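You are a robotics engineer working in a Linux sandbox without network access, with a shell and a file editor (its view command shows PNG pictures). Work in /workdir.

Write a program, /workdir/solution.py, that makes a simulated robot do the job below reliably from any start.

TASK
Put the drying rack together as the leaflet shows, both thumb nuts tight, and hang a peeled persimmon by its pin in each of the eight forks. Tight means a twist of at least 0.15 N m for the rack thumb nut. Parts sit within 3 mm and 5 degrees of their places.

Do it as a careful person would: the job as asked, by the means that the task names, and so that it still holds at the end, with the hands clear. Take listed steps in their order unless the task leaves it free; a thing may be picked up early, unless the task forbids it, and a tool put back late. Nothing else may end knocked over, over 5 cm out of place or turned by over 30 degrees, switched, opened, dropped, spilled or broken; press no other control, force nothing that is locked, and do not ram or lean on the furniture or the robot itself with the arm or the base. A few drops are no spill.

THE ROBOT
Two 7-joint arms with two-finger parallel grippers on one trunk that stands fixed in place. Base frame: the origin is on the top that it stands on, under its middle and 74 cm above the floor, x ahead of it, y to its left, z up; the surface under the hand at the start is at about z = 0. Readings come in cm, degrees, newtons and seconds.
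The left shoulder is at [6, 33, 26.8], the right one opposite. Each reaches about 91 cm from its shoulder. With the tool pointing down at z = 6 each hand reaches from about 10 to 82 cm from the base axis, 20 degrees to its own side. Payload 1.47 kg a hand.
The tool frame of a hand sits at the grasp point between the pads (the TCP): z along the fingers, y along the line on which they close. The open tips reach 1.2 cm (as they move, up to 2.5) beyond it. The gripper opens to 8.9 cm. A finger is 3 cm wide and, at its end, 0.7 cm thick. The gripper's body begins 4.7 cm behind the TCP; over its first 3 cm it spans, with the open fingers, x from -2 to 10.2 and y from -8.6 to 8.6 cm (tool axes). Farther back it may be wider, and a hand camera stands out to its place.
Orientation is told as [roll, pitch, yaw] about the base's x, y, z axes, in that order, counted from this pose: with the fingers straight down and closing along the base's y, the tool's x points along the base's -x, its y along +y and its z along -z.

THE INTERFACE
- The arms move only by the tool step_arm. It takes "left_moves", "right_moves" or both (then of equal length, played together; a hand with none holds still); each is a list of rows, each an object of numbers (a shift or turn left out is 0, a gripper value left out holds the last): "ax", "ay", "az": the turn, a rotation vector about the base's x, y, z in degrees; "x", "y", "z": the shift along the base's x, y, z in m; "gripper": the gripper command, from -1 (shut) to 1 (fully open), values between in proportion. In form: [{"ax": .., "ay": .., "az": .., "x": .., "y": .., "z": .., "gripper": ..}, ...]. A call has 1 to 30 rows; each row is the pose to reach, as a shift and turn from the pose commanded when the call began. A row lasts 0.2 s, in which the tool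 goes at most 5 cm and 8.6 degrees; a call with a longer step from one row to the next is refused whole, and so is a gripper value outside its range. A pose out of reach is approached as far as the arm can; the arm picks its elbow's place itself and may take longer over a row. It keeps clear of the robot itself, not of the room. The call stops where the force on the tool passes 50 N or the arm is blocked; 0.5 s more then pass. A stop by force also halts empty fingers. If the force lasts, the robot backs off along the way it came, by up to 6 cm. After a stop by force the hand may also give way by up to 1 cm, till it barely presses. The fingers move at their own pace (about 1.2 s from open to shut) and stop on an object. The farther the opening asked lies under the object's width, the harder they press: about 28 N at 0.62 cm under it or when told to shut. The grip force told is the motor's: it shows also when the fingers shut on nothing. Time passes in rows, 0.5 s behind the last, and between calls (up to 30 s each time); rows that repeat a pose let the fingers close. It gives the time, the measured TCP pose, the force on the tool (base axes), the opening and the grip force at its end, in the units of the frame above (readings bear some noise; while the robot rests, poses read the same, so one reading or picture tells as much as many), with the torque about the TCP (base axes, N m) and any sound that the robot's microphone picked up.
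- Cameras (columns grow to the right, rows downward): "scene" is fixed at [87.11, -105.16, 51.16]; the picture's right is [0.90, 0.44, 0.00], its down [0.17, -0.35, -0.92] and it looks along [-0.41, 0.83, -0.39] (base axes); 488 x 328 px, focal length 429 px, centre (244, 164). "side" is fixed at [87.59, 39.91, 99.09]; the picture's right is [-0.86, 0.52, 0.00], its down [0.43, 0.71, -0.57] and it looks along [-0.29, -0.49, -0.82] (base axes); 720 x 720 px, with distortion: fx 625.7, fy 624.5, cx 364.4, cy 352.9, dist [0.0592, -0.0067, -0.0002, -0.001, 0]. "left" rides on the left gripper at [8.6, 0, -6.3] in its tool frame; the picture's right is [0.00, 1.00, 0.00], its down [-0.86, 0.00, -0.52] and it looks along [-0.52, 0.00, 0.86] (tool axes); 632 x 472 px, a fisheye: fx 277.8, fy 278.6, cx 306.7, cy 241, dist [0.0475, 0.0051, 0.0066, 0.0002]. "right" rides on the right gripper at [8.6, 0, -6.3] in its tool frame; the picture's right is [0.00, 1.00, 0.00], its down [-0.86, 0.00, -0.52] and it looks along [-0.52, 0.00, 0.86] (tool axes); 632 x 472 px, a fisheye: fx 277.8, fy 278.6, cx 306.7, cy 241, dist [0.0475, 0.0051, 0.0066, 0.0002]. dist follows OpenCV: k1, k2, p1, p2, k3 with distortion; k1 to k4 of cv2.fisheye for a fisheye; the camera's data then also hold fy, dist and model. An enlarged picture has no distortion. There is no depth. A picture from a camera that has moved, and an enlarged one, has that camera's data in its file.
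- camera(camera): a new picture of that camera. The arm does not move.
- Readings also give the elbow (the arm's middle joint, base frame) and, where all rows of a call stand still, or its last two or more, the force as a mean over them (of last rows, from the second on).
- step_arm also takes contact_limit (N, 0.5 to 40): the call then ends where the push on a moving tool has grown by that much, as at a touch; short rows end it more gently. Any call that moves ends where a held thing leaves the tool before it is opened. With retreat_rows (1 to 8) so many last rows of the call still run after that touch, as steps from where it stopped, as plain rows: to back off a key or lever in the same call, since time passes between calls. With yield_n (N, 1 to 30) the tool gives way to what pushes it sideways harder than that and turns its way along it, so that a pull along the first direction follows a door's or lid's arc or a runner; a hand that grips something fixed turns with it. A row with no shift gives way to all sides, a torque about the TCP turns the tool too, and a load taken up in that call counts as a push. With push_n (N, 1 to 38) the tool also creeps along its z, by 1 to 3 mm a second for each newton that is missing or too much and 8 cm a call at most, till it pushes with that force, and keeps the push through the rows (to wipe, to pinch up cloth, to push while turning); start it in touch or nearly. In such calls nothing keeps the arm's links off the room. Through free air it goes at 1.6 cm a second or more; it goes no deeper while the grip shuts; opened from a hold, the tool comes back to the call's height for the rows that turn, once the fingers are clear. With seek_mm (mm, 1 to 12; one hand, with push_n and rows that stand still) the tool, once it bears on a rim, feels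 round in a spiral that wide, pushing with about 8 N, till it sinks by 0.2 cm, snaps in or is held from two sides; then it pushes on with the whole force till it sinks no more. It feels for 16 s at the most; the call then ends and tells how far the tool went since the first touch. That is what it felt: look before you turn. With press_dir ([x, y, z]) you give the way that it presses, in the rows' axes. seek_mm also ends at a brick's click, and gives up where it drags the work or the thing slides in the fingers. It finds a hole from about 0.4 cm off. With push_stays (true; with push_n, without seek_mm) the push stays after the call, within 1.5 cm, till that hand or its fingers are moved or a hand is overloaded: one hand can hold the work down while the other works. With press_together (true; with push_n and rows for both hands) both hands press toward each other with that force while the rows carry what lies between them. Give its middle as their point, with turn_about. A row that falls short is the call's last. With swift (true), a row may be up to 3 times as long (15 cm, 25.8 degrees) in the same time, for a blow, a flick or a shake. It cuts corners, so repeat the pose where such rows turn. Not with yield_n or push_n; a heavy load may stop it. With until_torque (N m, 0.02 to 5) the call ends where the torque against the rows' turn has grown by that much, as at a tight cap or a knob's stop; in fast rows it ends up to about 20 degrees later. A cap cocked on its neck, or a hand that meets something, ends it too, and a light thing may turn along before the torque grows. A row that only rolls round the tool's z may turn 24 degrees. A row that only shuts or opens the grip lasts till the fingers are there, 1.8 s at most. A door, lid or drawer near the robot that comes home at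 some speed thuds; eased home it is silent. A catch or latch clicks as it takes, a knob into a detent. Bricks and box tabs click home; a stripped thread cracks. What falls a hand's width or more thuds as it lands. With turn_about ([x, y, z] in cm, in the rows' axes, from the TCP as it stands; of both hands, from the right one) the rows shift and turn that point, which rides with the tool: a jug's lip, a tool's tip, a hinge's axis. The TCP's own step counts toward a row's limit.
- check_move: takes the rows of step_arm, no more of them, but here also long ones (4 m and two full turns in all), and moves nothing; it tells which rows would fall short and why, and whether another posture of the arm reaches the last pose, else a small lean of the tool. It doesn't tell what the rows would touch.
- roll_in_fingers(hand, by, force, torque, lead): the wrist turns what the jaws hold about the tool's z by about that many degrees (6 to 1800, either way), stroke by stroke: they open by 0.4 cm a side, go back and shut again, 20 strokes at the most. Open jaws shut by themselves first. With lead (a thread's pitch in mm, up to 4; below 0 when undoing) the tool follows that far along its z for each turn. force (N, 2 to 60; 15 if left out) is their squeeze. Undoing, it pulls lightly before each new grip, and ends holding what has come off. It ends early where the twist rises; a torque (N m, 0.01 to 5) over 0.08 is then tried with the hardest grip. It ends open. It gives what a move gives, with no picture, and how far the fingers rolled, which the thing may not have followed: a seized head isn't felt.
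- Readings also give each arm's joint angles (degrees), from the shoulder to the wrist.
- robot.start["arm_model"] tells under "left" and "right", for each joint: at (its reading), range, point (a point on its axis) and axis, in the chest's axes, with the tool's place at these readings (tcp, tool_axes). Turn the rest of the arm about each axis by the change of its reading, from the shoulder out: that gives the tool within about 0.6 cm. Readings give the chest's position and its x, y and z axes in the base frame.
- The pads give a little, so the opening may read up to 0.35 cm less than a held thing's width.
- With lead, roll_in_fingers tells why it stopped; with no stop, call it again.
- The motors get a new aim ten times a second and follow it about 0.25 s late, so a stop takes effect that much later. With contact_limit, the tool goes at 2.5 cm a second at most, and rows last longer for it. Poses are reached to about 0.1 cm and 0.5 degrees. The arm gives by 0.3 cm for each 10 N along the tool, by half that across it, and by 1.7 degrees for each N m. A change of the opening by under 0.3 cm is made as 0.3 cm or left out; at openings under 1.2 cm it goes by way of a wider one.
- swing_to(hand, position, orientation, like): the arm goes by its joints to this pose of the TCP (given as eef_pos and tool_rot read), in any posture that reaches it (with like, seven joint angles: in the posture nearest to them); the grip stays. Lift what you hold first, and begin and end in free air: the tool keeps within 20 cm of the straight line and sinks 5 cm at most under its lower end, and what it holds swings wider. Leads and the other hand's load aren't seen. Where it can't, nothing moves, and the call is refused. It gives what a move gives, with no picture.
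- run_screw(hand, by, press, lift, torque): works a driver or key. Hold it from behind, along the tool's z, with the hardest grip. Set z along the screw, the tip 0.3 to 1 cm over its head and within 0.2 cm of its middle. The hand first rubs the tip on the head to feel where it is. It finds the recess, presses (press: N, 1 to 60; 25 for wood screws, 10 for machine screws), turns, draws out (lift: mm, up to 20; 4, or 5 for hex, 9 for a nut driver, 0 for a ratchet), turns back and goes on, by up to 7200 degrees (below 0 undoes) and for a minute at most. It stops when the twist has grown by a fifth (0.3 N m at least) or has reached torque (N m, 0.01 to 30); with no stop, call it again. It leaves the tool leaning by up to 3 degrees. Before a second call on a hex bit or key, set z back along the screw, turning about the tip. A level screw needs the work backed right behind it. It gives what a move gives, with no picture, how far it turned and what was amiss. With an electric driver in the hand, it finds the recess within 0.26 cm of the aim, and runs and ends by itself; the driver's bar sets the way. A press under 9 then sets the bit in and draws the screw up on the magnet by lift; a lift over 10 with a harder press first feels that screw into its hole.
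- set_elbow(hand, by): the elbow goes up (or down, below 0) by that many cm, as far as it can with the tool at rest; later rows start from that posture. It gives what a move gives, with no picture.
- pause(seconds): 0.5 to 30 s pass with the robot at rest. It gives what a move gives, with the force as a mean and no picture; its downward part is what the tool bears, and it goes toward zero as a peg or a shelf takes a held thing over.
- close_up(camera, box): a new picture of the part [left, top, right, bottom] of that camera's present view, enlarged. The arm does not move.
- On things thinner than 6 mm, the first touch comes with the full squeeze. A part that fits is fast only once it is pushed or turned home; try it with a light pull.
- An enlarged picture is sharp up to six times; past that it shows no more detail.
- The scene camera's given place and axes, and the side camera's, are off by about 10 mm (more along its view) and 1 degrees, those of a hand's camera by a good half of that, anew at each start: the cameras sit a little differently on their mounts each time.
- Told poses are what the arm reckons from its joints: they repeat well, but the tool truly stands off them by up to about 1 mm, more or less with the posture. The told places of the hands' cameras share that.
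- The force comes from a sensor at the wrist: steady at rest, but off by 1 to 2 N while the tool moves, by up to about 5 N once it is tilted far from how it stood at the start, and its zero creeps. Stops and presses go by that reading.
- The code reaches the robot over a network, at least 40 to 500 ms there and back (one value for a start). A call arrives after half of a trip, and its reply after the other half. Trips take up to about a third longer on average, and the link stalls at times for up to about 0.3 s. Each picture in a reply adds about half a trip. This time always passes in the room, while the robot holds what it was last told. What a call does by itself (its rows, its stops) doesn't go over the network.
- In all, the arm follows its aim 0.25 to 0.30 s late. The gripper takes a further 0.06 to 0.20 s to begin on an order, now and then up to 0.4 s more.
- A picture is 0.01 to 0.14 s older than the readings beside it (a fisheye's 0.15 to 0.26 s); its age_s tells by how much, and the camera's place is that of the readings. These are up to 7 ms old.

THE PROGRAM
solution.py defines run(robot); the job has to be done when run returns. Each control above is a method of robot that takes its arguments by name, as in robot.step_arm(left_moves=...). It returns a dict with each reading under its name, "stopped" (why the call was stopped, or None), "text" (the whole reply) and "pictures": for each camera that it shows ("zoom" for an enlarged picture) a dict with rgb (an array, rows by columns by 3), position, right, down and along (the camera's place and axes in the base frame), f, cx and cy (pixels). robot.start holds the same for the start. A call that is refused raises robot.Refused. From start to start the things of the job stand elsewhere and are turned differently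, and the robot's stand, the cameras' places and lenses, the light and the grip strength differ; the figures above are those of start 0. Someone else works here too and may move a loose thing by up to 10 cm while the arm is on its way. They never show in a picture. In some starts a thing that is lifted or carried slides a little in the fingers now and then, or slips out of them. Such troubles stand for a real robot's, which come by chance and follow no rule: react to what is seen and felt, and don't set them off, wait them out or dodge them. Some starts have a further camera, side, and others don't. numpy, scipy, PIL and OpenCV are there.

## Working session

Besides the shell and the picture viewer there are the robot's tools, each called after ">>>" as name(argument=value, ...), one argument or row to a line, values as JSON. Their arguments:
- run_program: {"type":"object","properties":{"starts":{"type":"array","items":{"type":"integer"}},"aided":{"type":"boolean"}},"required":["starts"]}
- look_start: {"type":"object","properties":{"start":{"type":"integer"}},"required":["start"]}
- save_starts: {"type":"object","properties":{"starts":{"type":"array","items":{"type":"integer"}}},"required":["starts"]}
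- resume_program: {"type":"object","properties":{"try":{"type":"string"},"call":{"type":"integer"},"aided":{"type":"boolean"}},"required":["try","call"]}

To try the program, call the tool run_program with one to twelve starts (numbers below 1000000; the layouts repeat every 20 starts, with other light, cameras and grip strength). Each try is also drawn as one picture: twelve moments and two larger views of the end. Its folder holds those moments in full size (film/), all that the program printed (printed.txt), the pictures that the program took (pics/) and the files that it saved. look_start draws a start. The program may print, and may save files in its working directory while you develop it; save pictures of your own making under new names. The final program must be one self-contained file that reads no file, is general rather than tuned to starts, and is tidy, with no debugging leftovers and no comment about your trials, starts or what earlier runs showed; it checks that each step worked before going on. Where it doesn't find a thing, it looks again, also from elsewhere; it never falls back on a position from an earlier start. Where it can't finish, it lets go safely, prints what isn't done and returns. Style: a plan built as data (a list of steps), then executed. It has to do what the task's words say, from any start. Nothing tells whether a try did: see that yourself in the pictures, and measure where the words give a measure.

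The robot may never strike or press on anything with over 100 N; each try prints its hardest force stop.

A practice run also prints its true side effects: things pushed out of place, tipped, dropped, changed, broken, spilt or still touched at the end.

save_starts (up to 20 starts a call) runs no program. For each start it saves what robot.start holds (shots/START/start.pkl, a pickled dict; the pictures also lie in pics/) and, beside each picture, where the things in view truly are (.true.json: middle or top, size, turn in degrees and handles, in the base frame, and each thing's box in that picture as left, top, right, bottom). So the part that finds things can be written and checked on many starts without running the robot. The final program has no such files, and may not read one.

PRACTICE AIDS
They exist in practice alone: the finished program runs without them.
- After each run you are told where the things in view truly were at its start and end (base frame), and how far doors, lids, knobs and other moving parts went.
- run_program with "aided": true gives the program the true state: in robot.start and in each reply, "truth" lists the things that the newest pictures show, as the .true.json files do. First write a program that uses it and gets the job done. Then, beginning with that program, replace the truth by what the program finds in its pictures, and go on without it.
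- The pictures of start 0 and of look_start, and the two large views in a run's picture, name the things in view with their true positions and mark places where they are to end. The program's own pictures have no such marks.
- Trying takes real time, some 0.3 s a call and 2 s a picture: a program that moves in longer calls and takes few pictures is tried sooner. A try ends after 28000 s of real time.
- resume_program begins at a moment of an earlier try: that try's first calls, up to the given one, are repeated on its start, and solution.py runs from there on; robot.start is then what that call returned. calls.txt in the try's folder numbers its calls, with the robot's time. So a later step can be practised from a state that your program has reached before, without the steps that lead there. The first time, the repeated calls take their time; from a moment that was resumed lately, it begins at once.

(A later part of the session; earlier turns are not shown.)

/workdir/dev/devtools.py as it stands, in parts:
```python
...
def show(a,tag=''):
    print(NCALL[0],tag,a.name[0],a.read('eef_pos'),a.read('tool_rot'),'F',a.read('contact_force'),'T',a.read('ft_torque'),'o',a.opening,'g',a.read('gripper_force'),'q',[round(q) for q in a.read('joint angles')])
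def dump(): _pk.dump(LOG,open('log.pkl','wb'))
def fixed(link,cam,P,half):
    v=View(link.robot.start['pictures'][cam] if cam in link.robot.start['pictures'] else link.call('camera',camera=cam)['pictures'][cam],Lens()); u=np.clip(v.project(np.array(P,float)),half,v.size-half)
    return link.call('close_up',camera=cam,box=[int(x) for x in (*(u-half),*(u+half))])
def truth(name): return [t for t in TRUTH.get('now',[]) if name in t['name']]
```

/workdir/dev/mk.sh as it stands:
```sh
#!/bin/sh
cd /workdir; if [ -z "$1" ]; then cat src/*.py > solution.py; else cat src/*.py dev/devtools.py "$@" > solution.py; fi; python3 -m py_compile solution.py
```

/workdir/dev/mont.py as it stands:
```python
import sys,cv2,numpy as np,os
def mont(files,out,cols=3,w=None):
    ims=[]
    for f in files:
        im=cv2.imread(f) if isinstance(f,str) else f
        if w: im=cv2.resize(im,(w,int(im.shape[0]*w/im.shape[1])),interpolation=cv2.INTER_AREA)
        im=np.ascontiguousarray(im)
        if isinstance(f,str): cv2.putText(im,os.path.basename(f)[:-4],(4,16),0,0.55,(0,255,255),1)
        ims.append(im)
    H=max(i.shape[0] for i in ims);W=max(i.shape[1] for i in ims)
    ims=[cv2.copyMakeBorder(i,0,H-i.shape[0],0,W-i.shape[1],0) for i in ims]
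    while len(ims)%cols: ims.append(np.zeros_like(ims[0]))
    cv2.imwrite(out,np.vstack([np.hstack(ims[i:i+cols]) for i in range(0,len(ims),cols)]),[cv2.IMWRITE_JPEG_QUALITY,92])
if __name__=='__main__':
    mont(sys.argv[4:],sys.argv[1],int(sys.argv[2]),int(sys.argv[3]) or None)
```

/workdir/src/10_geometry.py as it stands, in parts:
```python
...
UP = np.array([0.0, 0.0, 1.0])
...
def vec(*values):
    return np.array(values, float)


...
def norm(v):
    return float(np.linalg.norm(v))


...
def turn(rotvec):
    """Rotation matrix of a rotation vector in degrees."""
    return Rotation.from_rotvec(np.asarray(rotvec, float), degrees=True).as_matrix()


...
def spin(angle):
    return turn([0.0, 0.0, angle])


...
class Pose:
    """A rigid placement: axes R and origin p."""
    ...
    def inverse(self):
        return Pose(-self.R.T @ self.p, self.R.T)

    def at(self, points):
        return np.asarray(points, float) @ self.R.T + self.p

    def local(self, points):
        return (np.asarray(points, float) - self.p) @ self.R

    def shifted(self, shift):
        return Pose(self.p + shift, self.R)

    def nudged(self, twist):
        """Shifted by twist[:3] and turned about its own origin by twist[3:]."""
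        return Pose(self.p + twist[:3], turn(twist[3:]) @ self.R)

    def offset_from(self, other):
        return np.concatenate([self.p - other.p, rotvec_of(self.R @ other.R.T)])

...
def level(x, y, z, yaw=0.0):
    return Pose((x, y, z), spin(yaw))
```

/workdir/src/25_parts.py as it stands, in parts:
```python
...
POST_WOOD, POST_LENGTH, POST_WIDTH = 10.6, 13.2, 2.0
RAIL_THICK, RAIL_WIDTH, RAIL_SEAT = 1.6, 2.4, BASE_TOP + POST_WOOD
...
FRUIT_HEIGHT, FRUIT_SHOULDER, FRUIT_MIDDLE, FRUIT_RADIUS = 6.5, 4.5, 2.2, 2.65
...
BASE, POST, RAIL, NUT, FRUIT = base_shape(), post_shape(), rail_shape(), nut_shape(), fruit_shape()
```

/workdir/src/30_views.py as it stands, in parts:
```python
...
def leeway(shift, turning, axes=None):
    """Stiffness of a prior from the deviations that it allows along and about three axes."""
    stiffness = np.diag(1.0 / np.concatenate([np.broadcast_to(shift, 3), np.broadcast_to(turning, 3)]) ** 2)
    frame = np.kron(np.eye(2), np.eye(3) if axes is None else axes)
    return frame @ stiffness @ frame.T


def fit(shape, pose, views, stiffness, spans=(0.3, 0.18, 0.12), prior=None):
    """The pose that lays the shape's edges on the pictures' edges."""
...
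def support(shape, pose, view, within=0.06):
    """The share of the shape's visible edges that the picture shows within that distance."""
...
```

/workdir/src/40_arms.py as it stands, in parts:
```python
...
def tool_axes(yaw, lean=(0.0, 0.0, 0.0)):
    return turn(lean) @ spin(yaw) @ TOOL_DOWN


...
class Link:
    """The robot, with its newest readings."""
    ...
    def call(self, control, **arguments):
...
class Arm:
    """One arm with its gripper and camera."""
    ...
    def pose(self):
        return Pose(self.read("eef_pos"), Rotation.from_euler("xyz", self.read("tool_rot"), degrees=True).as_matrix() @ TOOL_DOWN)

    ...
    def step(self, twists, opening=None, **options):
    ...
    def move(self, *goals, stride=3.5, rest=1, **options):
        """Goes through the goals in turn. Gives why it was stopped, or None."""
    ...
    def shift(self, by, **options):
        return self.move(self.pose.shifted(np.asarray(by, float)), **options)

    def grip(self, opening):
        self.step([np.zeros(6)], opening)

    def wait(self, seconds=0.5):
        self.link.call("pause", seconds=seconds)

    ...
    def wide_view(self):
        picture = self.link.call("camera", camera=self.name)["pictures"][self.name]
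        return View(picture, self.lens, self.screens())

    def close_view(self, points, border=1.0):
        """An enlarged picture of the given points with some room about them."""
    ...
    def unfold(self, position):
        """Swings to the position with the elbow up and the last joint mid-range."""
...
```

View /workdir/shots/2/pics/000_side.png

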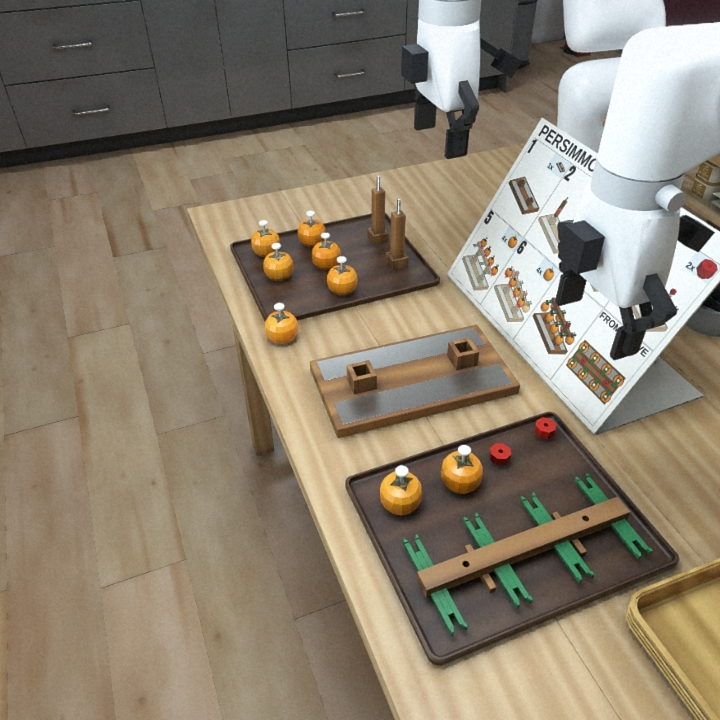

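```bash
cd /workdir; cat > dev/e6.py <<'E'
def settle(a,goal,point,tol=0.05):
    for k in range(4):
        e=goal.offset_from(a.pose); miss=norm((goal.at(point)-a.pose.at(point))[:2])
        if miss<tol and norm(e[3:])<0.6: break
        e[3:]=0 if norm(e[3:])<0.6 else e[3:]
        e[:3]=goal.at(point)-a.pose.nudged(np.r_[0,0,0,e[3:]]).at(point)
        a.step([e,e])
def run(robot):
    link=Link(robot); L=Arm(link,'left'); R=Arm(link,'right')
    L.lens.offset=Pose([-0.39,-0.23,-0.19],turn([0.3,-0.17,0.45])); R.lens.offset=Pose([-0.15,-0.03,0.6],turn([0.72,0.23,-0.11]))
    R.move(Pose([42,-40,36],R.pose.R)); L.move(Pose([42,25,36],L.pose.R))
    R.unfold(vec(45,-40,36)); L.unfold(vec(45,35,36))
    base=level(51.8,-4.53,0,176.05)
    R.grip(4)
    for y,sx in ((-33.5,8),(-42.5,-8)):
        R.move(Pose([45,y,24],tool_axes(180)),Pose([41.5,y,19],tool_axes(180)),rest=3)
        post=level(41.5,y,0.5,90)
        v=R.close_view(post.at([[0,0,0],[0,0,13]]),2); post=fit(POST,post,[v],leeway([1,1,.05],[1,1,5])); print(post.p,post.yaw,post.tilt,support(POST,post,v))
        g=Pose(post.at([0,0,POST_WOOD-2.2+2.5]),tool_axes(post.yaw+90))
        R.move(g.shifted(5*UP),g,stride=1.5,rest=3); R.grip(0); held=R.pose.inverse()@post
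        R.shift([0,0,14],stride=2)
        def goal(z): return base@level(sx,0,z,-90)@held.inverse()
        R.move(goal(13),goal(5.3),rest=3); settle(R,goal(5.3),held.p)
        R.shift([0,0,-3.8],stride=0.2,contact_limit=4); R.wait(); show(R,'down'); print('foot',base.local((R.pose@held).p))
        R.grip(4); R.shift([0,0,12])
    R.move(Pose([45,-45,28],tool_axes(180)))
    L.grip(4.5); rail=level(52.05,27.4,1.5,0.6)
    g=Pose(rail.at([0,0,0.2+2.48]),tool_axes(rail.yaw+180))
    L.move(g.shifted(14*UP),rest=3)
    v=L.close_view(rail.at([[13.5,6,0],[-13.5,-6,0],[13.5,-6,0]]),1); rail=fit(RAIL,rail,[v],leeway([1,1,.05],[.1,.1,5])); print('rail',rail.p,rail.yaw,support(RAIL,rail,v))
    g=Pose(rail.at([0,0,0.2+2.48]),tool_axes(rail.yaw+180))
    L.move(g,stride=1.5,rest=2); L.grip(0); show(L,'shut'); held=L.pose.inverse()@rail
    L.shift([0,0,18],stride=2); show(L,'lift')
    def goal(z): return base@level(0,0,z,180)@held.inverse()
    L.move(goal(17.5),rest=3); show(L,'over')
    v=L.close_view((L.pose@held).at([[13.5,6,0],[-9,-6,0],[13.5,-6,0]]),1)
    q=fit(RAIL,L.pose@held,[v],leeway([1,.1,1],[1,3,1])); print('inhand',(L.pose.inverse()@q).offset_from(held),support(RAIL,q,v)); held=L.pose.inverse()@q
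    L.move(goal(15.5)); settle(L,goal(15.5),held.p)
    L.shift([0,0,-3.4],stride=0.2,contact_limit=4); L.wait(); show(L,'down'); print('rail at',(base.inverse()@L.pose@held).p)
    L.grip(4.5); L.shift([0,0,8])
    for nut,sx in ((level(47.7,14.1,0.5,-91.2+22.5),8),(level(39.6,12.3,0.5,-151+22.5+45),-8)):
        g=Pose(nut.at([0,0,0.7+2.48]),tool_axes(nut.yaw+225))
        L.move(g.shifted(20*UP),g.shifted(6*UP),rest=3); L.grip(4.5)
        v=L.close_view(nut.at([[0,0,1]]),2.5); nut=fit(NUT,nut,[v],leeway([1,1,.05],[.1,.1,5])); print('nut',nut.p,nut.yaw,support(NUT,nut,v))
        g=Pose(nut.at([0,0,0.7+2.48]),tool_axes(nut.yaw+225))
        L.move(g,stride=1.5,rest=2); settle(L,g,vec(0,0,2)); L.grip(0); show(L,'shut'); held=L.pose.inverse()@nut
        L.shift([0,0,18],stride=2); show(L,'lift')
        def goal(z): return base@level(sx,0,z,90)@held.inverse()
        L.move(goal(18),goal(15.7),rest=3); show(L,'over')
        settle(L,goal(15.5),held.p)
        L.shift([0,0,-1.5],stride=0.1,contact_limit=3); L.wait(); show(L,'down'); print('nut at',(base.inverse()@L.pose@held).p)
        fixed(link,'side',base.at([sx,0,15]),50); print(truth('nut'))
        for k,by in enumerate((360,1800,1800)):
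            r=link.call('roll_in_fingers',hand='left',by=by,force=15,torque=0.22,lead=1.0); show(L,'roll'); print(r['time_s'],r['text'][-300:])
            fixed(link,'side',base.at([sx,0,15]),50); print(truth('nut'),truth('base'))
            if r['stopped']: break
        L.shift([0,0,6])
    L.move(Pose([45,35,28],tool_axes(180)))
    # persimmon
    R.grip(3.5)
    for fr,(fx,sy) in ((level(53.5,-29.8,0.5),(4,1)),(level(53.5,-38,0.5),(-4,1))):
        g=Pose(fr.at([0,0,FRUIT_HEIGHT-0.3-0.35+2.48]),tool_axes(180))
        R.move(g.shifted(14*UP),g.shifted(6*UP),rest=3)
        v=R.close_view(fr.at([[0,0,0],[0,0,6.5]]),3.5); fr=fit(FRUIT,fr,[v],leeway([1,1,.05],[2,2,.1])); print('fruit',fr.p,fr.tilt,support(FRUIT,fr,v))
        g=Pose(fr.at([0,0,FRUIT_HEIGHT-0.3-0.35+2.48]),tool_axes(180))
        R.move(g,stride=1.5,rest=2); R.grip(0); show(R,'shut'); held=R.pose.inverse()@fr
        R.shift([0,0,10],stride=2); show(R,'lift')
        def goal(out,z): return Pose(base.at([fx,sy*out,RAIL_SEAT-0.1+z-6.2]),spin(base.yaw+90+180))@level(0,0,0,0)@held.inverse()
        R.move(goal(11,3),goal(7.5,1.3),rest=3); show(R,'before')
        v=R.close_view((R.pose@held).at([[0,0,0],[0,0,6.5]]),4)
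        q=fit(FRUIT,R.pose@held,[v],leeway([1,.1,1],[1,3,1])); print('inhand',(R.pose.inverse()@q).offset_from(held),support(FRUIT,q,v))
        fixed(link,'scene',base.at([fx,6,12]),40)
        R.move(goal(4.55,1.3),stride=0.3,contact_limit=3); R.wait(); show(R,'in')
        fixed(link,'scene',base.at([fx,6,12]),40)
        R.shift([0,0,-1],stride=0.1,contact_limit=2); R.wait(); show(R,'down'); print(base.local((R.pose@held).at([0,0,6.2])))
        fixed(link,'scene',base.at([fx,6,12]),40)
        R.grip(3.5); R.shift([0,0,5]); fixed(link,'scene',base.at([fx,6,12]),40); R.wide_view(); print(truth('persimmon'))
    dump()
E
dev/mk.sh dev/e6.py
```

```text
(no output)
```

>>> run_program(
  starts=[2],
  aided=true,
)

```text
start 2: the program ran to its end; ended at 248 s after 121 calls; force stops 0; side effects: gam fruit4 broken; gam fruit5 broken; picture: runs/009_start2/film.png
truly, at the start (base frame, cm): drying rack base middle [51.8, -4.5, 2.4], turned 176.0 degrees; rack post middle [41.5, -42.5, 7.1], turned 90.0 degrees; rack post middle [41.5, -33.5, 7.1], turned 90.0 degrees; fork rail middle [52.0, 27.4, 2.3], turned -179.0 degrees; peeled persimmon middle [62.5, -46.2, 3.8], turned 90.0 degrees; peeled persimmon middle [62.5, -38.0, 3.8], turned 127.0 degrees; peeled persimmon middle [66.8, -21.9, 3.3], turned 14.0 degrees; peeled persimmon middle [53.5, -46.2, 3.8], turned -159.0 degrees; peeled persimmon middle [53.5, -38.0, 3.8], turned -122.0 degrees; peeled persimmon middle [53.5, -29.8, 3.8], turned -85.0 degrees; peeled persimmon middle [62.7, 15.5, 3.8], turned -47.0 degrees; peeled persimmon middle [54.2, 15.4, 3.8], turned -10.0 degrees; rack thumb nut middle [47.7, 14.1, 1.5], turned -91.0 degrees; rack thumb nut middle [39.6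, 12.3, 1.5], turned -151.0 degrees; fork rail tray middle [52.1, 22.4, 0.8], turned 91.0 degrees; drying rack leaflet middle [24.2, -6.5, 13.3], turned 92.0 degrees
truly, at the end (base frame, cm): drying rack base middle [51.8, -4.5, 2.4], turned 176.0 degrees; rack post middle [59.5, -4.8, 8.6], turned 86.0 degrees; rack post middle [43.2, -15.2, 2.0], turned -94.0 degrees; fork rail middle [52.1, -1.8, 11.7], turned 158.0 degrees; peeled persimmon middle [62.5, -46.2, 3.8], turned 90.0 degrees; peeled persimmon middle [62.5, -38.0, 3.8], turned 127.0 degrees; peeled persimmon middle [66.8, -21.9, 3.3], turned 14.0 degrees; peeled persimmon middle [53.5, -46.2, 3.8], turned -159.0 degrees; peeled persimmon middle [55.5, -9.2, 5.3], turned -38.0 degrees; peeled persimmon middle [47.5, -8.7, 5.3], turned 9.0 degrees; peeled persimmon middle [62.7, 15.5, 3.8], turned -47.0 degrees; peeled persimmon middle [54.2, 15.4, 3.8], turned -11.0 degrees; rack thumb nut middle [35.7, -13.7, 1.0], turned 53.0 degrees; rack thumb nut middle [38.9, 23.0, 1.8], turned 148.0 degrees; fork rail tray middle [52.1, 22.4, 0.8], turned 91.0 degrees; patchwork cloth middle [32.0, 48.3, 2.4], its own corners [[31.7, 49.5, 0.6], [35.0, 59.9, 0.6], [29.1, 44.7, 3.1], [35.2, 43.0, 1.4]], 15% lying open
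simmon', 'centre': [47.5, -8.7, 5.3], 'size': [5.3, 5.3, 6.5], 'yaw': 9.0, 'tilt': 0, 'foot_top_z': [2.0, 8.5]}, {'name': 'peeled persimmon', 'centre': [62.7, 15.5, 3.8], 'size': [5.3, 5.3, 6.5], 'yaw': -47.0, 'tilt': 0, 'foot_top_z': [0.5, 7.0]}, {'name': 'peeled persimmon', 'centre': [54.2, 15.4, 3.8], 'size': [5.3, 5.3, 6.5], 'yaw': -11.0, 'tilt': 0, 'foot_top_z': [0.5, 7.0]}]
fruit [ 53.48 -38.06   0.53] 0.17948364067659936 0.7963824145848337
107 shut r [53.47, -38.1, 8.83] [0.0, 0.0, 179.7] F [0.0, 0.3, 0.5] T [-0.04, 0.0, -0.01] o 1.28 g 27.4 q [-6, 13, -1, 126, 0, 41, -6]
108 lift r [53.47, -38.06, 18.85] [0.0, 0.0, 179.7] F [0.0, 0.8, -0.3] T [-0.11, -0.01, -0.01] o 1.16 g 27.9 q [-6, 4, -1, 119, 0, 57, -6]
109 before r [55.34, -12.28, 15.85] [-0.1, -0.2, -94.3] F [-0.2, 0.1, -0.6] T [0.0, -0.02, -0.01] o 1.16 g 28.0 q [8, 17, 16, 108, -6, 56, -59]
inhand [-0.02  0.22  0.05 -2.15  0.6   0.07] 0.4426694448828935
113 in r [55.54, -9.36, 15.93] [-0.1, -0.2, -94.3] F [-0.1, 0.1, -0.2] T [0.0, -0.01, -0.01] o 1.16 g 27.8 q [11, 20, 16, 104, -7, 57, -56]
   [115 step_arm] stopped in row 11 (right hand): the force on the tool changed by as much as was asked; the commanded pose now lies on the row's line, as far along as the tool got
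116 down r [55.59, -9.36, 15.02] [-0.1, -0.2, -94.3] F [-0.1, 0.2, -0.1] T [-0.02, -0.02, -0.01] o 1.16 g 28.1 q [11, 20, 16, 105, -7, 56, -56]
[-4.05  4.56 12.92]
[{'name': 'peeled persimmon', 'centre': [62.5, -46.2, 3.8], 'size': [5.3, 5.3, 6.5], 'yaw': 90.0, 'tilt': 0, 'foot_top_z': [0.5, 7.0]}, {'name': 'peeled persimmon', 'centre': [62.5, -38.0, 3.8], 'size': [5.3, 5.3, 6.5], 'yaw': 127.0, 'tilt': 0, 'foot_top_z': [0.5, 7.0]}, {'name': 'peeled persimmon', 'centre': [66.8, -21.9, 3.3], 'size': [5.3, 5.3, 6.5], 'yaw': 14.0, 'tilt': 0, 'foot_top_z': [0.0, 6.5]}, {'name': 'peeled persimmon', 'centre': [53.5, -46.2, 3.8], 'size': [5.3, 5.3, 6.5], 'yaw': -159.0, 'tilt': 0, 'foot_top_z': [0.5, 7.0]}, {'name': 'peeled persimmon', 'centre': [55.5, -9.2, 5.3], 'size': [5.3, 5.3, 6.5], 'yaw': -38.0, 'tilt': 0, 'foot_top_z': [2.0, 8.5]}, {'name': 'peeled persimmon', 'centre': [47.5, -8.7, 5.3], 'size': [5.3, 5.3, 6.5], 'yaw': 9.0, 'tilt': 0, 'foot_top_z': [2.0, 8.5]}, {'name': 'peeled persimmon', 'centre': [62.7, 15.5, 3.8], 'size': [5.3, 5.3, 6.5], 'yaw': -47.0, 'tilt': 0, 'foot_top_z': [0.5, 7.0]}, {'name': 'peeled persimmon', 'centre': [54.2, 15.4, 3.8], 'size': [5.3, 5.3, 6.5], 'yaw': -11.0, 'tilt': 0, 'foot_top_z': [0.5, 7.0]}]
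```

```bash
cd /workdir; cut -c1-420 runs/009_start2/printed.txt | head -70; ls runs/009_start2 runs/009_start2/film runs/009_start2/pics | head -80
```

```text
[ 41.54 -33.51   0.53] 90.17331224539782 0.1739405921462376 0.6052853513032268
   [13 step_arm] heard: thud | stopped in row 11 (right hand): the held thing left the tool; the commanded pose is now the measured one
19 down r [43.9, -4.06, 12.5] [0.0, 0.0, 176.2] F [0.0, 0.5, 0.3] T [-0.08, 0.0, 0.0] o 0.0 g 23.4 q [11, 10, 27, 124, -6, 47, 46]
foot [7.98 0.01 1.58]
[ 41.52 -42.53   0.54] 90.22101271268875 0.15611442138728776 0.6344384566979258
   [28 step_arm] stopped in row 5 (right hand): the force on the tool changed by as much as was asked; the commanded pose now lies on the row's line, as far along as the tool got
29 down r [59.9, -5.07, 15.74] [-0.3, 0.0, 176.2] F [-0.8, 0.2, -0.2] T [-0.09, 0.0, 0.01] o 2.0 g 27.8 q [15, 31, 16, 88, -9, 62, 36]
foot [-8.03 -0.03  4.84]
rail [52.12 27.41  1.53] 0.22194032316873044 0.6780237927826606
37 shut l [52.11, 27.46, 4.22] [0.4, 0.0, -179.9] F [0.0, -0.1, 0.1] T [0.01, 0.02, 0.01] o 2.4 g 27.6 q [3, 17, 4, 130, -1, 33, 8]
38 lift l [52.12, 27.44, 22.22] [0.3, 0.0, -179.8] F [0.0, 0.2, -1.1] T [-0.01, 0.0, 0.0] o 2.4 g 28.0 q [3, 0, 4, 119, 0, 62, 7]
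39 over l [51.83, -4.51, 20.16] [0.3, -0.1, 175.9] F [0.3, 0.2, -0.8] T [-0.01, 0.06, 0.0] o 2.4 g 28.4 q [26, 26, 17, 88, -8, 67, 40]
inhand [-0.04 -0.07  0.06 -0.02 -0.16  0.47] 0.7127512471068667
   [42 step_arm] stopped in row 18 (left hand): the force on the tool changed by as much as was asked; the commanded pose now lies on the row's line, as far along as the tool got
43 down l [51.86, -4.63, 15.18] [0.3, 0.5, 176.4] F [-0.1, 0.2, 0.0] T [0.01, -0.04, 0.02] o 2.4 g 28.1 q [26, 28, 16, 93, -9, 60, 41]
rail at [-0.06  0.08 12.43]
nut [47.73 14.06  0.5 ] -68.93641189594211 0.7516923406066702
54 shut l [47.68, 14.05, 3.74] [-0.1, 0.2, 155.8] F [0.1, -0.2, 0.0] T [0.05, 0.01, -0.01] o 2.6 g 27.5 q [13, 17, 11, 131, -6, 32, 5]
55 lift l [47.67, 14.03, 21.7] [-0.1, 0.1, 155.8] F [-0.1, 0.1, 0.0] T [-0.01, -0.01, 0.01] o 2.6 g 27.8 q [11, -2, 13, 121, 0, 61, 0]
56 over l [43.8, -3.95, 18.99] [0.1, 0.4, 131.1] F [0.2, -0.1, -0.1] T [0.02, 0.03, 0.01] o 2.6 g 27.9 q [23, 14, 23, 108, -6, 60, 0]
58 down l [43.81, -3.97, 17.51] [0.0, -0.1, 131.1] F [0.0, -0.2, 0.4] T [0.04, 0.0, 0.02] o 2.6 g 27.8 q [23, 15, 23, 108, -7, 58, 0]
nut at [ 7.98 -0.01 14.27]
[{'name': 'rack thumb nut', 'centre': [43.8, -3.9, 15.2], 'size': [2.8, 2.8, 1.9], 'yaw': -116.0, 'tilt': 0, 'foot_top_z': [14.2, 16.2]}, {'name': 'rack thumb nut', 'centre': [39.6, 12.3, 1.5], 'size': [2.8, 2.8, 1.9], 'yaw': -151.0, 'tilt': 0, 'foot_top_z': [0.5, 2.4]}]
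   [60 roll_in_fingers] fingers rolled: 190.0 | strokes: 2 | stopped: the grip shut on nothing
60 roll l [43.73, -3.99, 17.18] [-0.1, -0.1, 120.6] F [0.2, 0.0, 0.2] T [0.01, 0.02, 0.01] o 0.0 g 22.8 q [15, 17, 32, 108, -10, 58, -8]
136.9 ng: 4.0
right_gripper_force: 0.0
right_joint angles: [-10.2, -13.6, -6.3, 122.5, -1.4, 70.9, -15.8]
right_elbow: [4.1, -33.19, 56.48]
chest position: [0.0, -0.01, 26.78]
chest axes: [[1.0, 0.0, 0.0], [0.0, 1.0, 0.0], [0.0, 0.0, 1.0]]
fingers rolled: 190.0
strokes: 2
stopped: the grip shut on nothing
[{'name': 'rack thumb nut', 'centre': [35.7, -13.7, 1.0], 'size': [2.8, 2.8, 1.9], 'yaw': 53.0, 'tilt': 0, 'foot_top_z': [0.0, 1.9]}, {'name': 'rack thumb nut', 'centre': [39.6, 12.3, 1.5], 'size': [2.8, 2.8, 1.9], 'yaw': -151.0, 'tilt': 0, 'foot_top_z': [0.5, 2.4]}] [{'name': 'drying rack base', 'centre': [51.8, -4.5, 2.4], 'size': [28.0, 15.0, 4.8], 'yaw': 176.0, 'tilt': 0, 'foot_top_z': [0.0, 4.8]}]
nut [39.65 12.27  0.51] -83.75503842320975 0.7493273773526724
71 shut l [39.66, 12.26, 3.83] [0.0, 0.1, 141.3] F [0.0, -1.0, 2.8] T [0.0, 0.0, 0.01] o 2.6 g 28.3 q [6, 8, 25, 144, -7, 28, -2]
72 lift l [39.61, 12.32, 21.71] [0.0, 0.0, 141.3] F [0.1, -0.2, 0.0] T [0.04, 0.01, 0.01] o 2.6 g 27.5 q [6, -15, 24, 133, 7, 61, -13]
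73 over l [59.86, -5.17, 18.98] [0.1, 0.0, 131.1] F [0.3, -0.2, 0.1] T [0.03, 0.03, 0.01] o 2.6 g 28.0 q [21, 44, 24, 64, -17, 76, -6]
   [78 step_arm] stopped in row 7 (left hand): the force on the tool changed by as much as was asked; the commanded pose now lies on the row's line, as far along as the tool got
79 down l [59.82, -5.17, 18.54] [0.1, 0.0, 131.1] F [0.0, 0.0, 0.7] T [0.0, 0.03, 0.01] o 2.6 g 27.5 q [21, 44, 24, 64, -17, 76, -6]
nut at [-8.03  0.07 15.22]
[{'name': 'rack thumb nut', 'centre': [35.7, -13.7, 1.0], 'size': [2.8, 2.8, 1.9], 'yaw': 53.0, 'tilt': 0, 'foot_top_z': [0.0, 1.9]}, {'name': 'rack thumb nut', 'centre': [59.8, -5.1, 16.2], 'size': [2.8, 2.8, 1.9], 'yaw': -161.0, 'tilt': 0, 'foot_top_z': [15.2, 17.1]}]
   [81 roll_in_fingers] heard: thud | fingers rolled: 340.0 | strokes: 3 | stopped: the grip shut on nothing
81 roll l [59.66, -5.18, 18.47] [0.1, -0.2, 151.0] F [0.3, -0.2, 0.1] T [0.03, 0.04, 0.0] o 0.0 g 22.3 q [27, 42, 14, 65, -9, 74, 11]
195.0 t_gripper_force: 0.0
right_joint angles: [-10.2, -13.6, -6.3, 122.5, -1.4, 70.9, -15.8]
right_elbow: [4.1, -33.19, 56.48]
chest position: [0.0, -0.01, 26.78]
chest axes: [[1.0, 0.0, 0.0], [0.0, 1.0, 0.0], [0.0, 0.0, 1.0]]
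heard: thud
fingers rolled: 340.0
strokes: 3
stopped: the grip shut on nothing
[{'name': 'rack thumb nut', 'centre': [35.7, -13.7, 1.0], 'size': [2.8, 2.8, 1.9], 'yaw': 53.0, 'tilt': 0, 'foot_top_z': [0.0, 1.9]}, {'name': 'rack thumb nut', 'centre': [38.9, 23.0, 1.8], 'size': [2.8, 2.8, 1.9], 'yaw': 148.0, 'tilt': 90, 'foot_top_z': [0.0, 3.6]}] [{'name': 'drying rack base', 'centre': [51.8, -4.5, 2.4], 'size': [28.0, 15.0, 4.8], 'yaw': 176.0, 'tilt': 0, 'foot_top_z': [0.0, 4.8]}]
fruit [ 53.5  -29.83   0.53] 0.17554139103283742 0.8084463836618101
89 shut r [53.45, -29.83, 8.83] [-0.1, 0.0, 179.9] F [-0.1, 0.3, 0.4] T [-0.01, -0.03, -0.01] o 1.24 g 28.2 q [-1, 13, 5, 126, -2, 41, 5]
90 lift r [53.51, -29.81, 18.89] [-0.1, 0.0, 179.9] F [-0.2, -0.1, -0.1] T [0.01, -0.03, 0.01] o 1.04 g 27.9 q [-1, 4, 5, 119, 0, 57, 4]
91 before r [47.24, -11.76, 15.83] [0.2, -0.2, -94.0] F [0.3, 0.3, -0.5] T [-0.02, 0.04, 0.0] o 1.04 g 28.2 q [11, 4, 17, 125, -2, 52, -57]
inhand [-0.02  0.09 -0.   -1.38  0.36  0.05] 0.3771583345010397
95 in r [47.54, -8.83, 15.94] [-0.5, -0.1, -94.0] F [-0.5, 0.3, -0.4] T [-0.03, -0.09, -0.01] o 1.04 g 28.4 q [13, 7, 18, 120, -2, 53, -54]
98 down r [47.56, -8.82, 14.95] [-0.5, -0.1, -94.0] F [0.0, 0.1, -0.5] T [-0.01, 0.0, -0.01] o 1.04 g 28.0 q [13, 8, 18, 121, -3, 52, -54]
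[ 3.96  4.55 12.85]
[{'name': 'peeled persimmon', 'centre': [62.5, -46.2, 3.8], 'size': [5.3, 5.3, 6.5], 'yaw': 90.0, 'tilt': 0, 'foot_top_z': [0.5, 7.0]}, {'name': 'peeled persimmon', 'centre': [62.5, -38.0, 3.8], 'size': [5.3, 5.3, 6.5], 'yaw': 127.0, 'tilt': 0, 'foot_top_z': [0.5, 7.0]}, {'name': 'peeled persimmon', 'centre': [66.8, -21.9, 3.3], 'size': [5.3, 5.3, 6.5], 'yaw': 14.0, 'tilt': 0, 'foot_top_z': [0.0, 6.5]}, {'name': 'pee
fruit [ 53.48 -38.06   0.53] 0.17948364067659936 0.7963824145848337
107 shut r [53.47, -38.1, 8.83] [0.0, 0.0, 179.7] F [0.0, 0.3, 0.5] T [-0.04, 0.0, -0.01] o 1.28 g 27.4 q [-6, 13, -1, 126, 0, 41, -6]
108 lift r [53.47, -38.06, 18.85] [0.0, 0.0, 179.7] F [0.0, 0.8, -0.3] T [-0.11, -0.01, -0.01] o 1.16 g 27.9 q [-6, 4, -1, 119, 0, 57, -6]
109 before r [55.34, -12.28, 15.85] [-0.1, -0.2, -94.3] F [-0.2, 0.1, -0.6] T [0.0, -0.02, -0.01] o 1.16 g 28.0 q [8, 17, 16, 108, -6, 56, -59]
inhand [-0.02  0.22  0.05 -2.15  0.6   0.07] 0.4426694448828935
113 in r [55.54, -9.36, 15.93] [-0.1, -0.2, -94.3] F [-0.1, 0.1, -0.2] T [0.0, -0.01, -0.01] o 1.16 g 27.8 q [11, 20, 16, 104, -7, 57, -56]
runs/009_start2:
calls.txt
film
film.png
log.pkl
pics
printed.txt
solution.py

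runs/009_start2/film:
00_0s.png
01_10s.png
02_30s.png
03_43s.png
04_63s.png
05_78s.png
06_97s.png
07_111s.png
08_153s.png
09_195s.png
10_230s.png
11_248s.png

runs/009_start2/pics:
000_left.json
000_left.png
000_right.json
000_right.png
000_scene.json
000_scene.png
000_side.json
000_side.png
013_zoom.json
013_zoom.png
031_zoom.json
031_zoom.png
046_zoom.json
046_zoom.png
053_zoom.json
053_zoom.png
063_zoom.json
063_zoom.png
076_zoom.json
076_zoom.png
079_zoom.json
079_zoom.png
083_zoom.json
083_zoom.png
101_zoom.json
101_zoom.png
104_zoom.json
104_zoom.png
109_zoom.json
109_zoom.png
115_zoom.json
115_zoom.png
116_zoom.json
116_zoom.png
120_zoom.json
120_zoom.png
123_zoom.json
123_zoom.png
126_zoom.json
126_zoom.png
127_right.json
127_right.png
129_zoom.json
129_zoom.png
135_zoom.json
135_zoom.png
136_zoom.json
136_zoom.png
139_zoom.json
139_zoom.png
143_zoom.json
143_zoom.png
146_zoom.json
146_zoom.png
147_right.json
147_right.png
```

View /workdir/runs/009_start2/film.png

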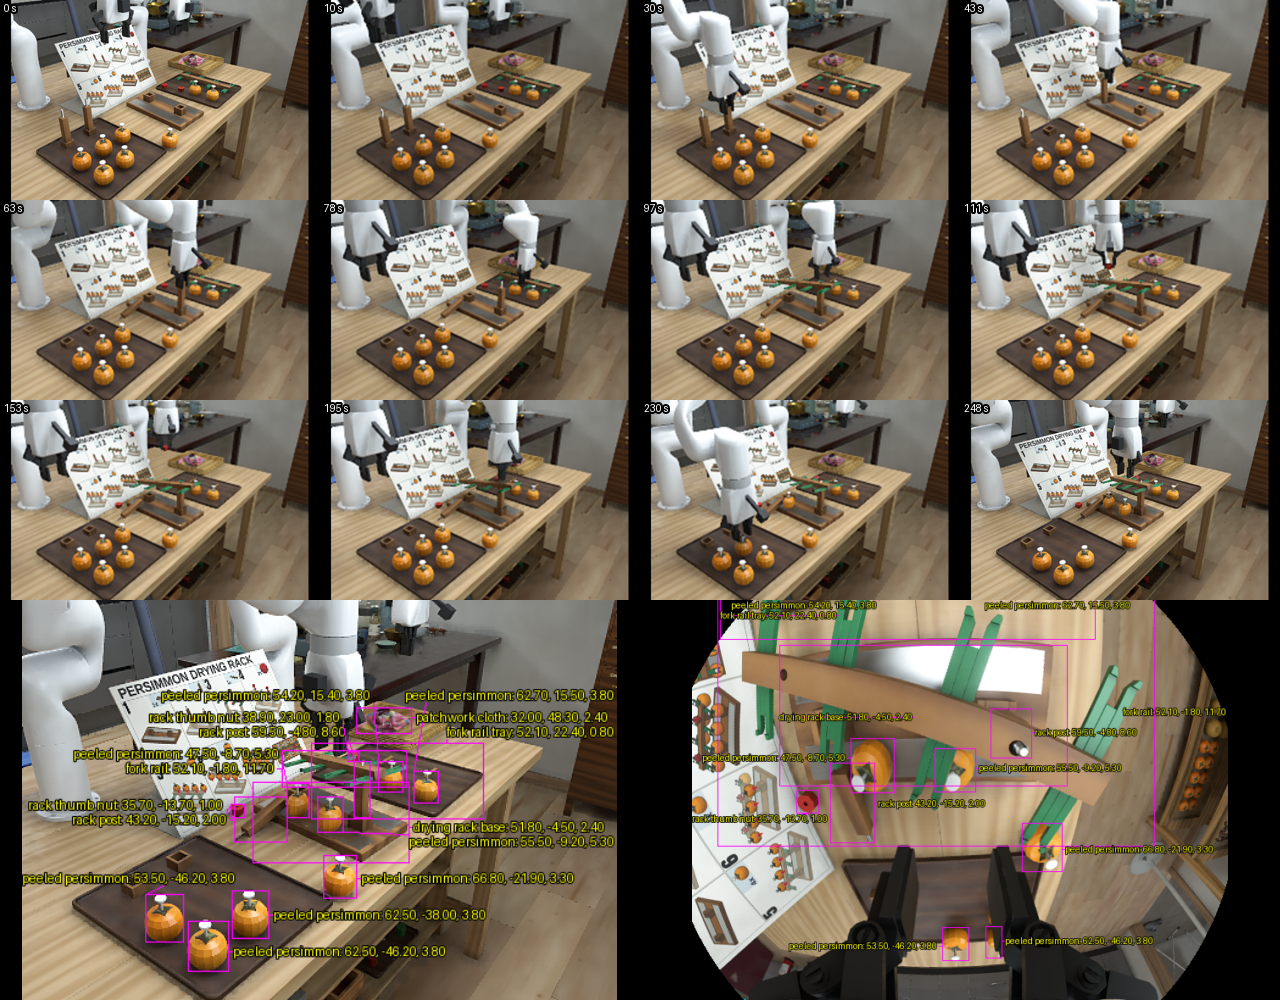

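```bash
cd /workdir; head -22 runs/009_start2/calls.txt | cut -c1-260; python3 dev/mont.py /tmp/v/a.png 2 640 runs/009_start2/film/02_30s.png runs/009_start2/film/03_43s.png runs/009_start2/film/04_63s.png runs/009_start2/film/05_78s.png
```

```text
1 5.0 s step_arm
2 10.0 s step_arm
3 11.7 s step_arm
4 13.3 s step_arm
5 17.4 s swing_to
6 21.4 s swing_to
7 23.0 s step_arm
8 25.4 s step_arm
9 25.4 s close_up
10 27.9 s step_arm
11 29.5 s step_arm
12 31.7 s step_arm
13 34.4 s step_arm
14 35.4 s step_arm
15 36.4 s step_arm
16 37.4 s step_arm
17 38.4 s step_arm
18 43.2 s step_arm
19 44.3 s pause
20 45.7 s step_arm
21 47.3 s step_arm
22 51.1 s step_arm
```

View /tmp/v/a.png

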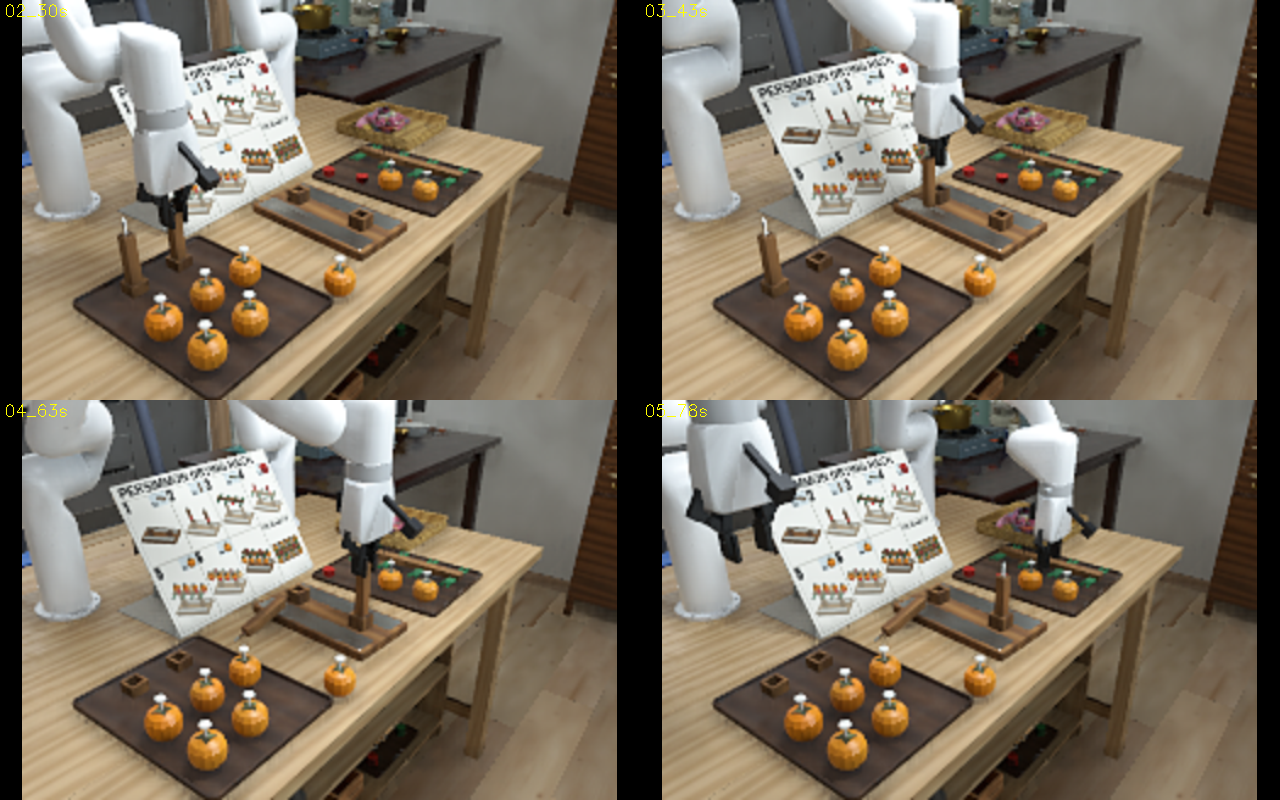

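```bash
cd /workdir; P=runs/009_start2/pics; python3 dev/mont.py /tmp/v/a.png 3 480 $P/109_zoom.png $P/115_zoom.png $P/135_zoom.png $P/116_zoom.png $P/123_zoom.png $P/126_zoom.png
```

```text
(no output)
```

View /tmp/v/a.png

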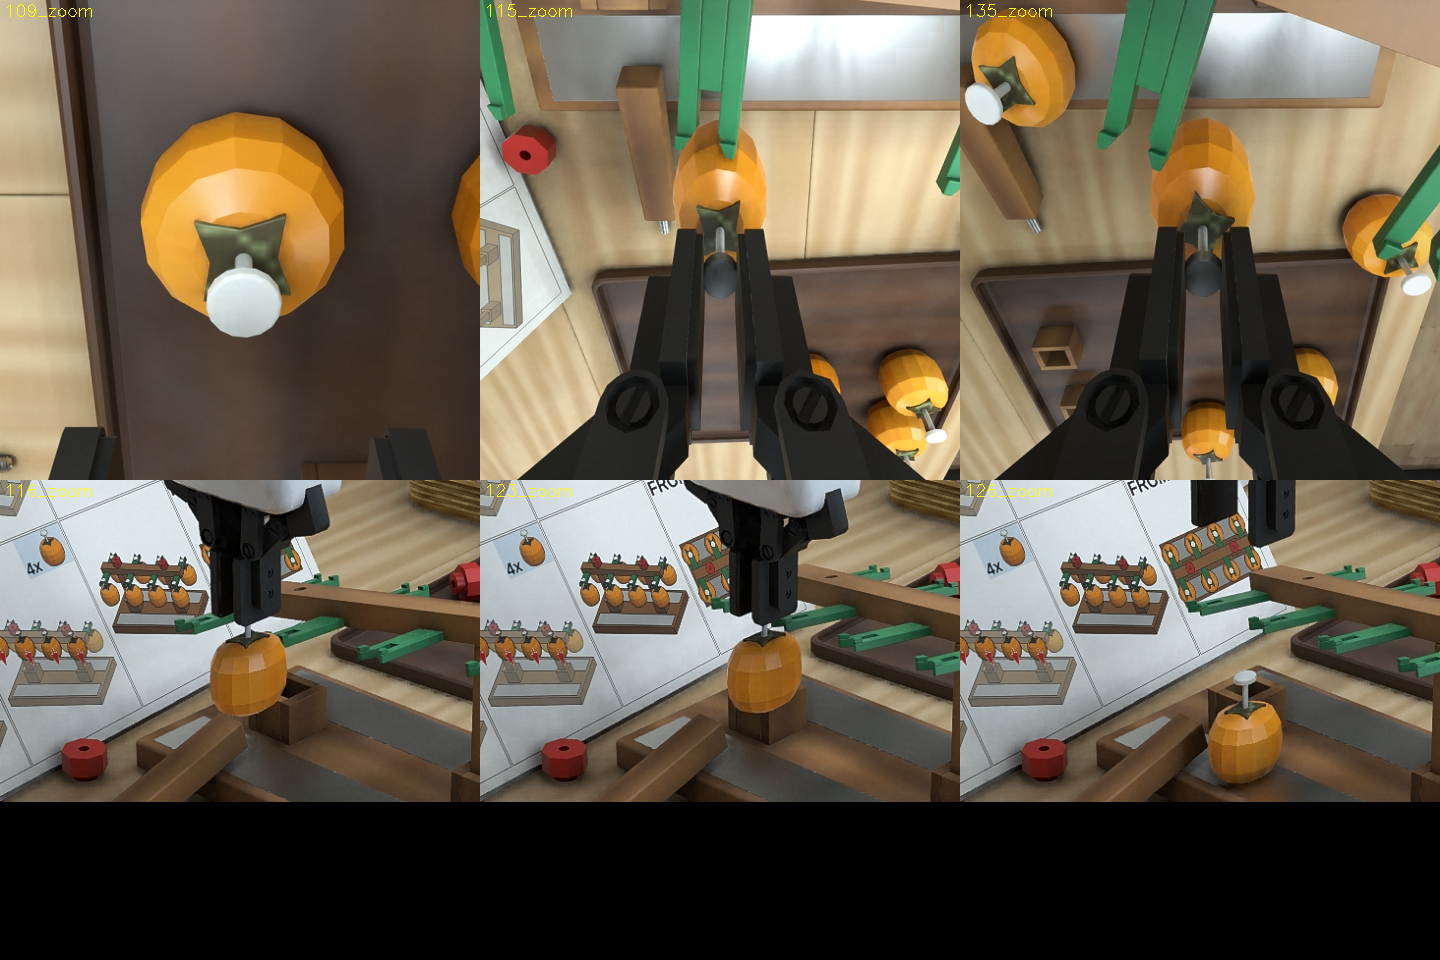

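```bash
cd /workdir; cat > dev/e7.py <<'E'
def settle(a,goal,point,tol=0.05):
    for k in range(4):
        e=goal.offset_from(a.pose); miss=norm((goal.at(point)-a.pose.at(point))[:2])
        if miss<tol and norm(e[3:])<0.6: break
        e[3:]=0 if norm(e[3:])<0.6 else e[3:]
        e[:3]=goal.at(point)-a.pose.nudged(np.r_[0,0,0,e[3:]]).at(point)
        a.step([e,e])
def brief(name): return [(t['centre'],t['yaw'],t['tilt']) for t in truth(name)]
def run(robot):
    link=Link(robot); L=Arm(link,'left'); R=Arm(link,'right')
    R.move(Pose([42,-40,36],R.pose.R)); L.move(Pose([42,25,36],L.pose.R))
    R.unfold(vec(45,-40,36)); L.unfold(vec(45,35,36))
    base=level(51.8,-4.53,0,176.05)
    R.grip(4)
    for y,sx in ((-33.5,8),(-42.5,-8)):
        post=level(41.5,y,0.5,90)
        g=Pose(post.at([0,0,POST_WOOD-2.2+2.5]),tool_axes(post.yaw+90))
        R.move(g.shifted(12*UP),g.shifted(5*UP)); R.move(g,stride=1.5,rest=3); R.grip(0); held=R.pose.inverse()@post
        R.shift([0,0,14],stride=2)
        def goal(z): return base@level(sx,0,z,-90)@held.inverse()
        if R.move(goal(13),goal(5.3),rest=3): return
        settle(R,goal(5.3),held.p)
        R.shift([0,0,-3.8],stride=0.2,contact_limit=4); R.wait(); print('foot',base.local((R.pose@held).p))
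        R.grip(4); R.shift([0,0,12])
    R.move(Pose([45,-45,28],tool_axes(180)))
    L.grip(4.5); rail=level(52.05,27.4,1.5,0.6)
    g=Pose(rail.at([0,0,0.2+2.48]),tool_axes(rail.yaw+180))
    L.move(g.shifted(14*UP),rest=3)
    L.move(g,stride=1.5,rest=2); L.grip(0); show(L,'shut'); held=L.pose.inverse()@rail
    L.shift([0,0,18],stride=2)
    def goal(z): return base@level(0,0,z,180)@held.inverse()
    L.move(goal(17.5),goal(15.5)); settle(L,goal(15.5),held.p)
    L.shift([0,0,-3.4],stride=0.2,contact_limit=4); L.wait(); print('rail at',(base.inverse()@L.pose@held).p)
    L.grip(4.5); L.shift([0,0,8])
    for nut,sx in ((level(47.7,14.1,0.5,-91.2+22.5),8),(level(39.6,12.3,0.5,-151+22.5+45),-8)):
        g=Pose(nut.at([0,0,0.7+2.48]),tool_axes(nut.yaw+225))
        L.move(g.shifted(20*UP),g.shifted(6*UP),rest=3); L.grip(4.5)
        L.move(g,stride=1.5,rest=2); settle(L,g,vec(0,0,2)); L.grip(0); show(L,'shut'); held=L.pose.inverse()@nut
        L.shift([0,0,18],stride=2)
        def goal(z): return base@level(sx,0,z,90)@held.inverse()
        L.move(goal(18),goal(15.7),rest=3)
        settle(L,goal(15.5),held.p)
        L.shift([0,0,-1.5],stride=0.1,contact_limit=3); L.wait(); show(L,'down'); print('nut at',(base.inverse()@L.pose@held).p)
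        for k,by in enumerate((360,1800,1800)):
            r=link.call('roll_in_fingers',hand='left',by=by,force=15,torque=0.22,lead=1.0); show(L,'roll'); print(r['time_s'])
            fixed(link,'scene',base.at([sx,0,15]),30); print(brief('nut'),brief('base'))
            if r['stopped']: break
        L.shift([0,0,6])
    L.move(Pose([45,35,28],tool_axes(180)))
    # persimmon
    for (x,y,z),drop,o in (((62.5,-46.2,.5),0,0),((62.5,-38,.5),1,0),((53.5,-46.2,.5),2,0),((53.5,-38,.5),3,0),((66.8,-21.9,0),4,1.3)):
        R.grip(3.5); g=Pose([x,y,z+FRUIT_HEIGHT-0.3-0.35+2.48],tool_axes(180))
        R.move(g.shifted(6*UP)); R.move(g,stride=1.5,rest=2); R.grip(o); show(R,'shut'); R.shift([0,0,4],stride=1); R.wait(); show(R,'up')
        R.move(g.shifted(drop*UP),stride=0.5); R.grip(3.5); R.shift([0,0,5])
    fr=level(53.5,-29.8,0.5); fx,sy=4,1
    g=Pose(fr.at([0,0,FRUIT_HEIGHT-0.3-0.35+2.48]),tool_axes(180))
    R.move(g.shifted(6*UP),rest=3)
    R.move(g,stride=1.5,rest=2); R.grip(1.3); show(R,'shut'); held=R.pose.inverse()@fr
    R.shift([0,0,8],stride=2); show(R,'lift')
    def goal(out,z): return Pose(base.at([fx,sy*out,12.5+z-6.2]),spin(base.yaw+90+180))@held.inverse()
    R.move(goal(11,3),goal(7.5,1.3),rest=3); show(R,'before')
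    R.close_view((R.pose@held).at([[0,0,0],[0,0,6.5]]),4)
    R.move(goal(4.55,1.3),stride=0.3,contact_limit=3); R.wait(); show(R,'in')
    fixed(link,'scene',base.at([fx,6,12]),40)
    R.shift([0,0,-1],stride=0.1,contact_limit=2); R.wait(); show(R,'down'); print(base.local((R.pose@held).at([0,0,6.2])))
    R.close_view((R.pose@held).at([[0,0,0],[0,0,6.5]]),4)
    R.grip(3.5); R.shift([0,0,5]); fixed(link,'scene',base.at([fx,6,12]),40); R.close_view(base.at([[fx,4.5,12]]),5); print(brief('persimmon'))
    dump()
E
dev/mk.sh dev/e7.py
```

```text
(no output)
```

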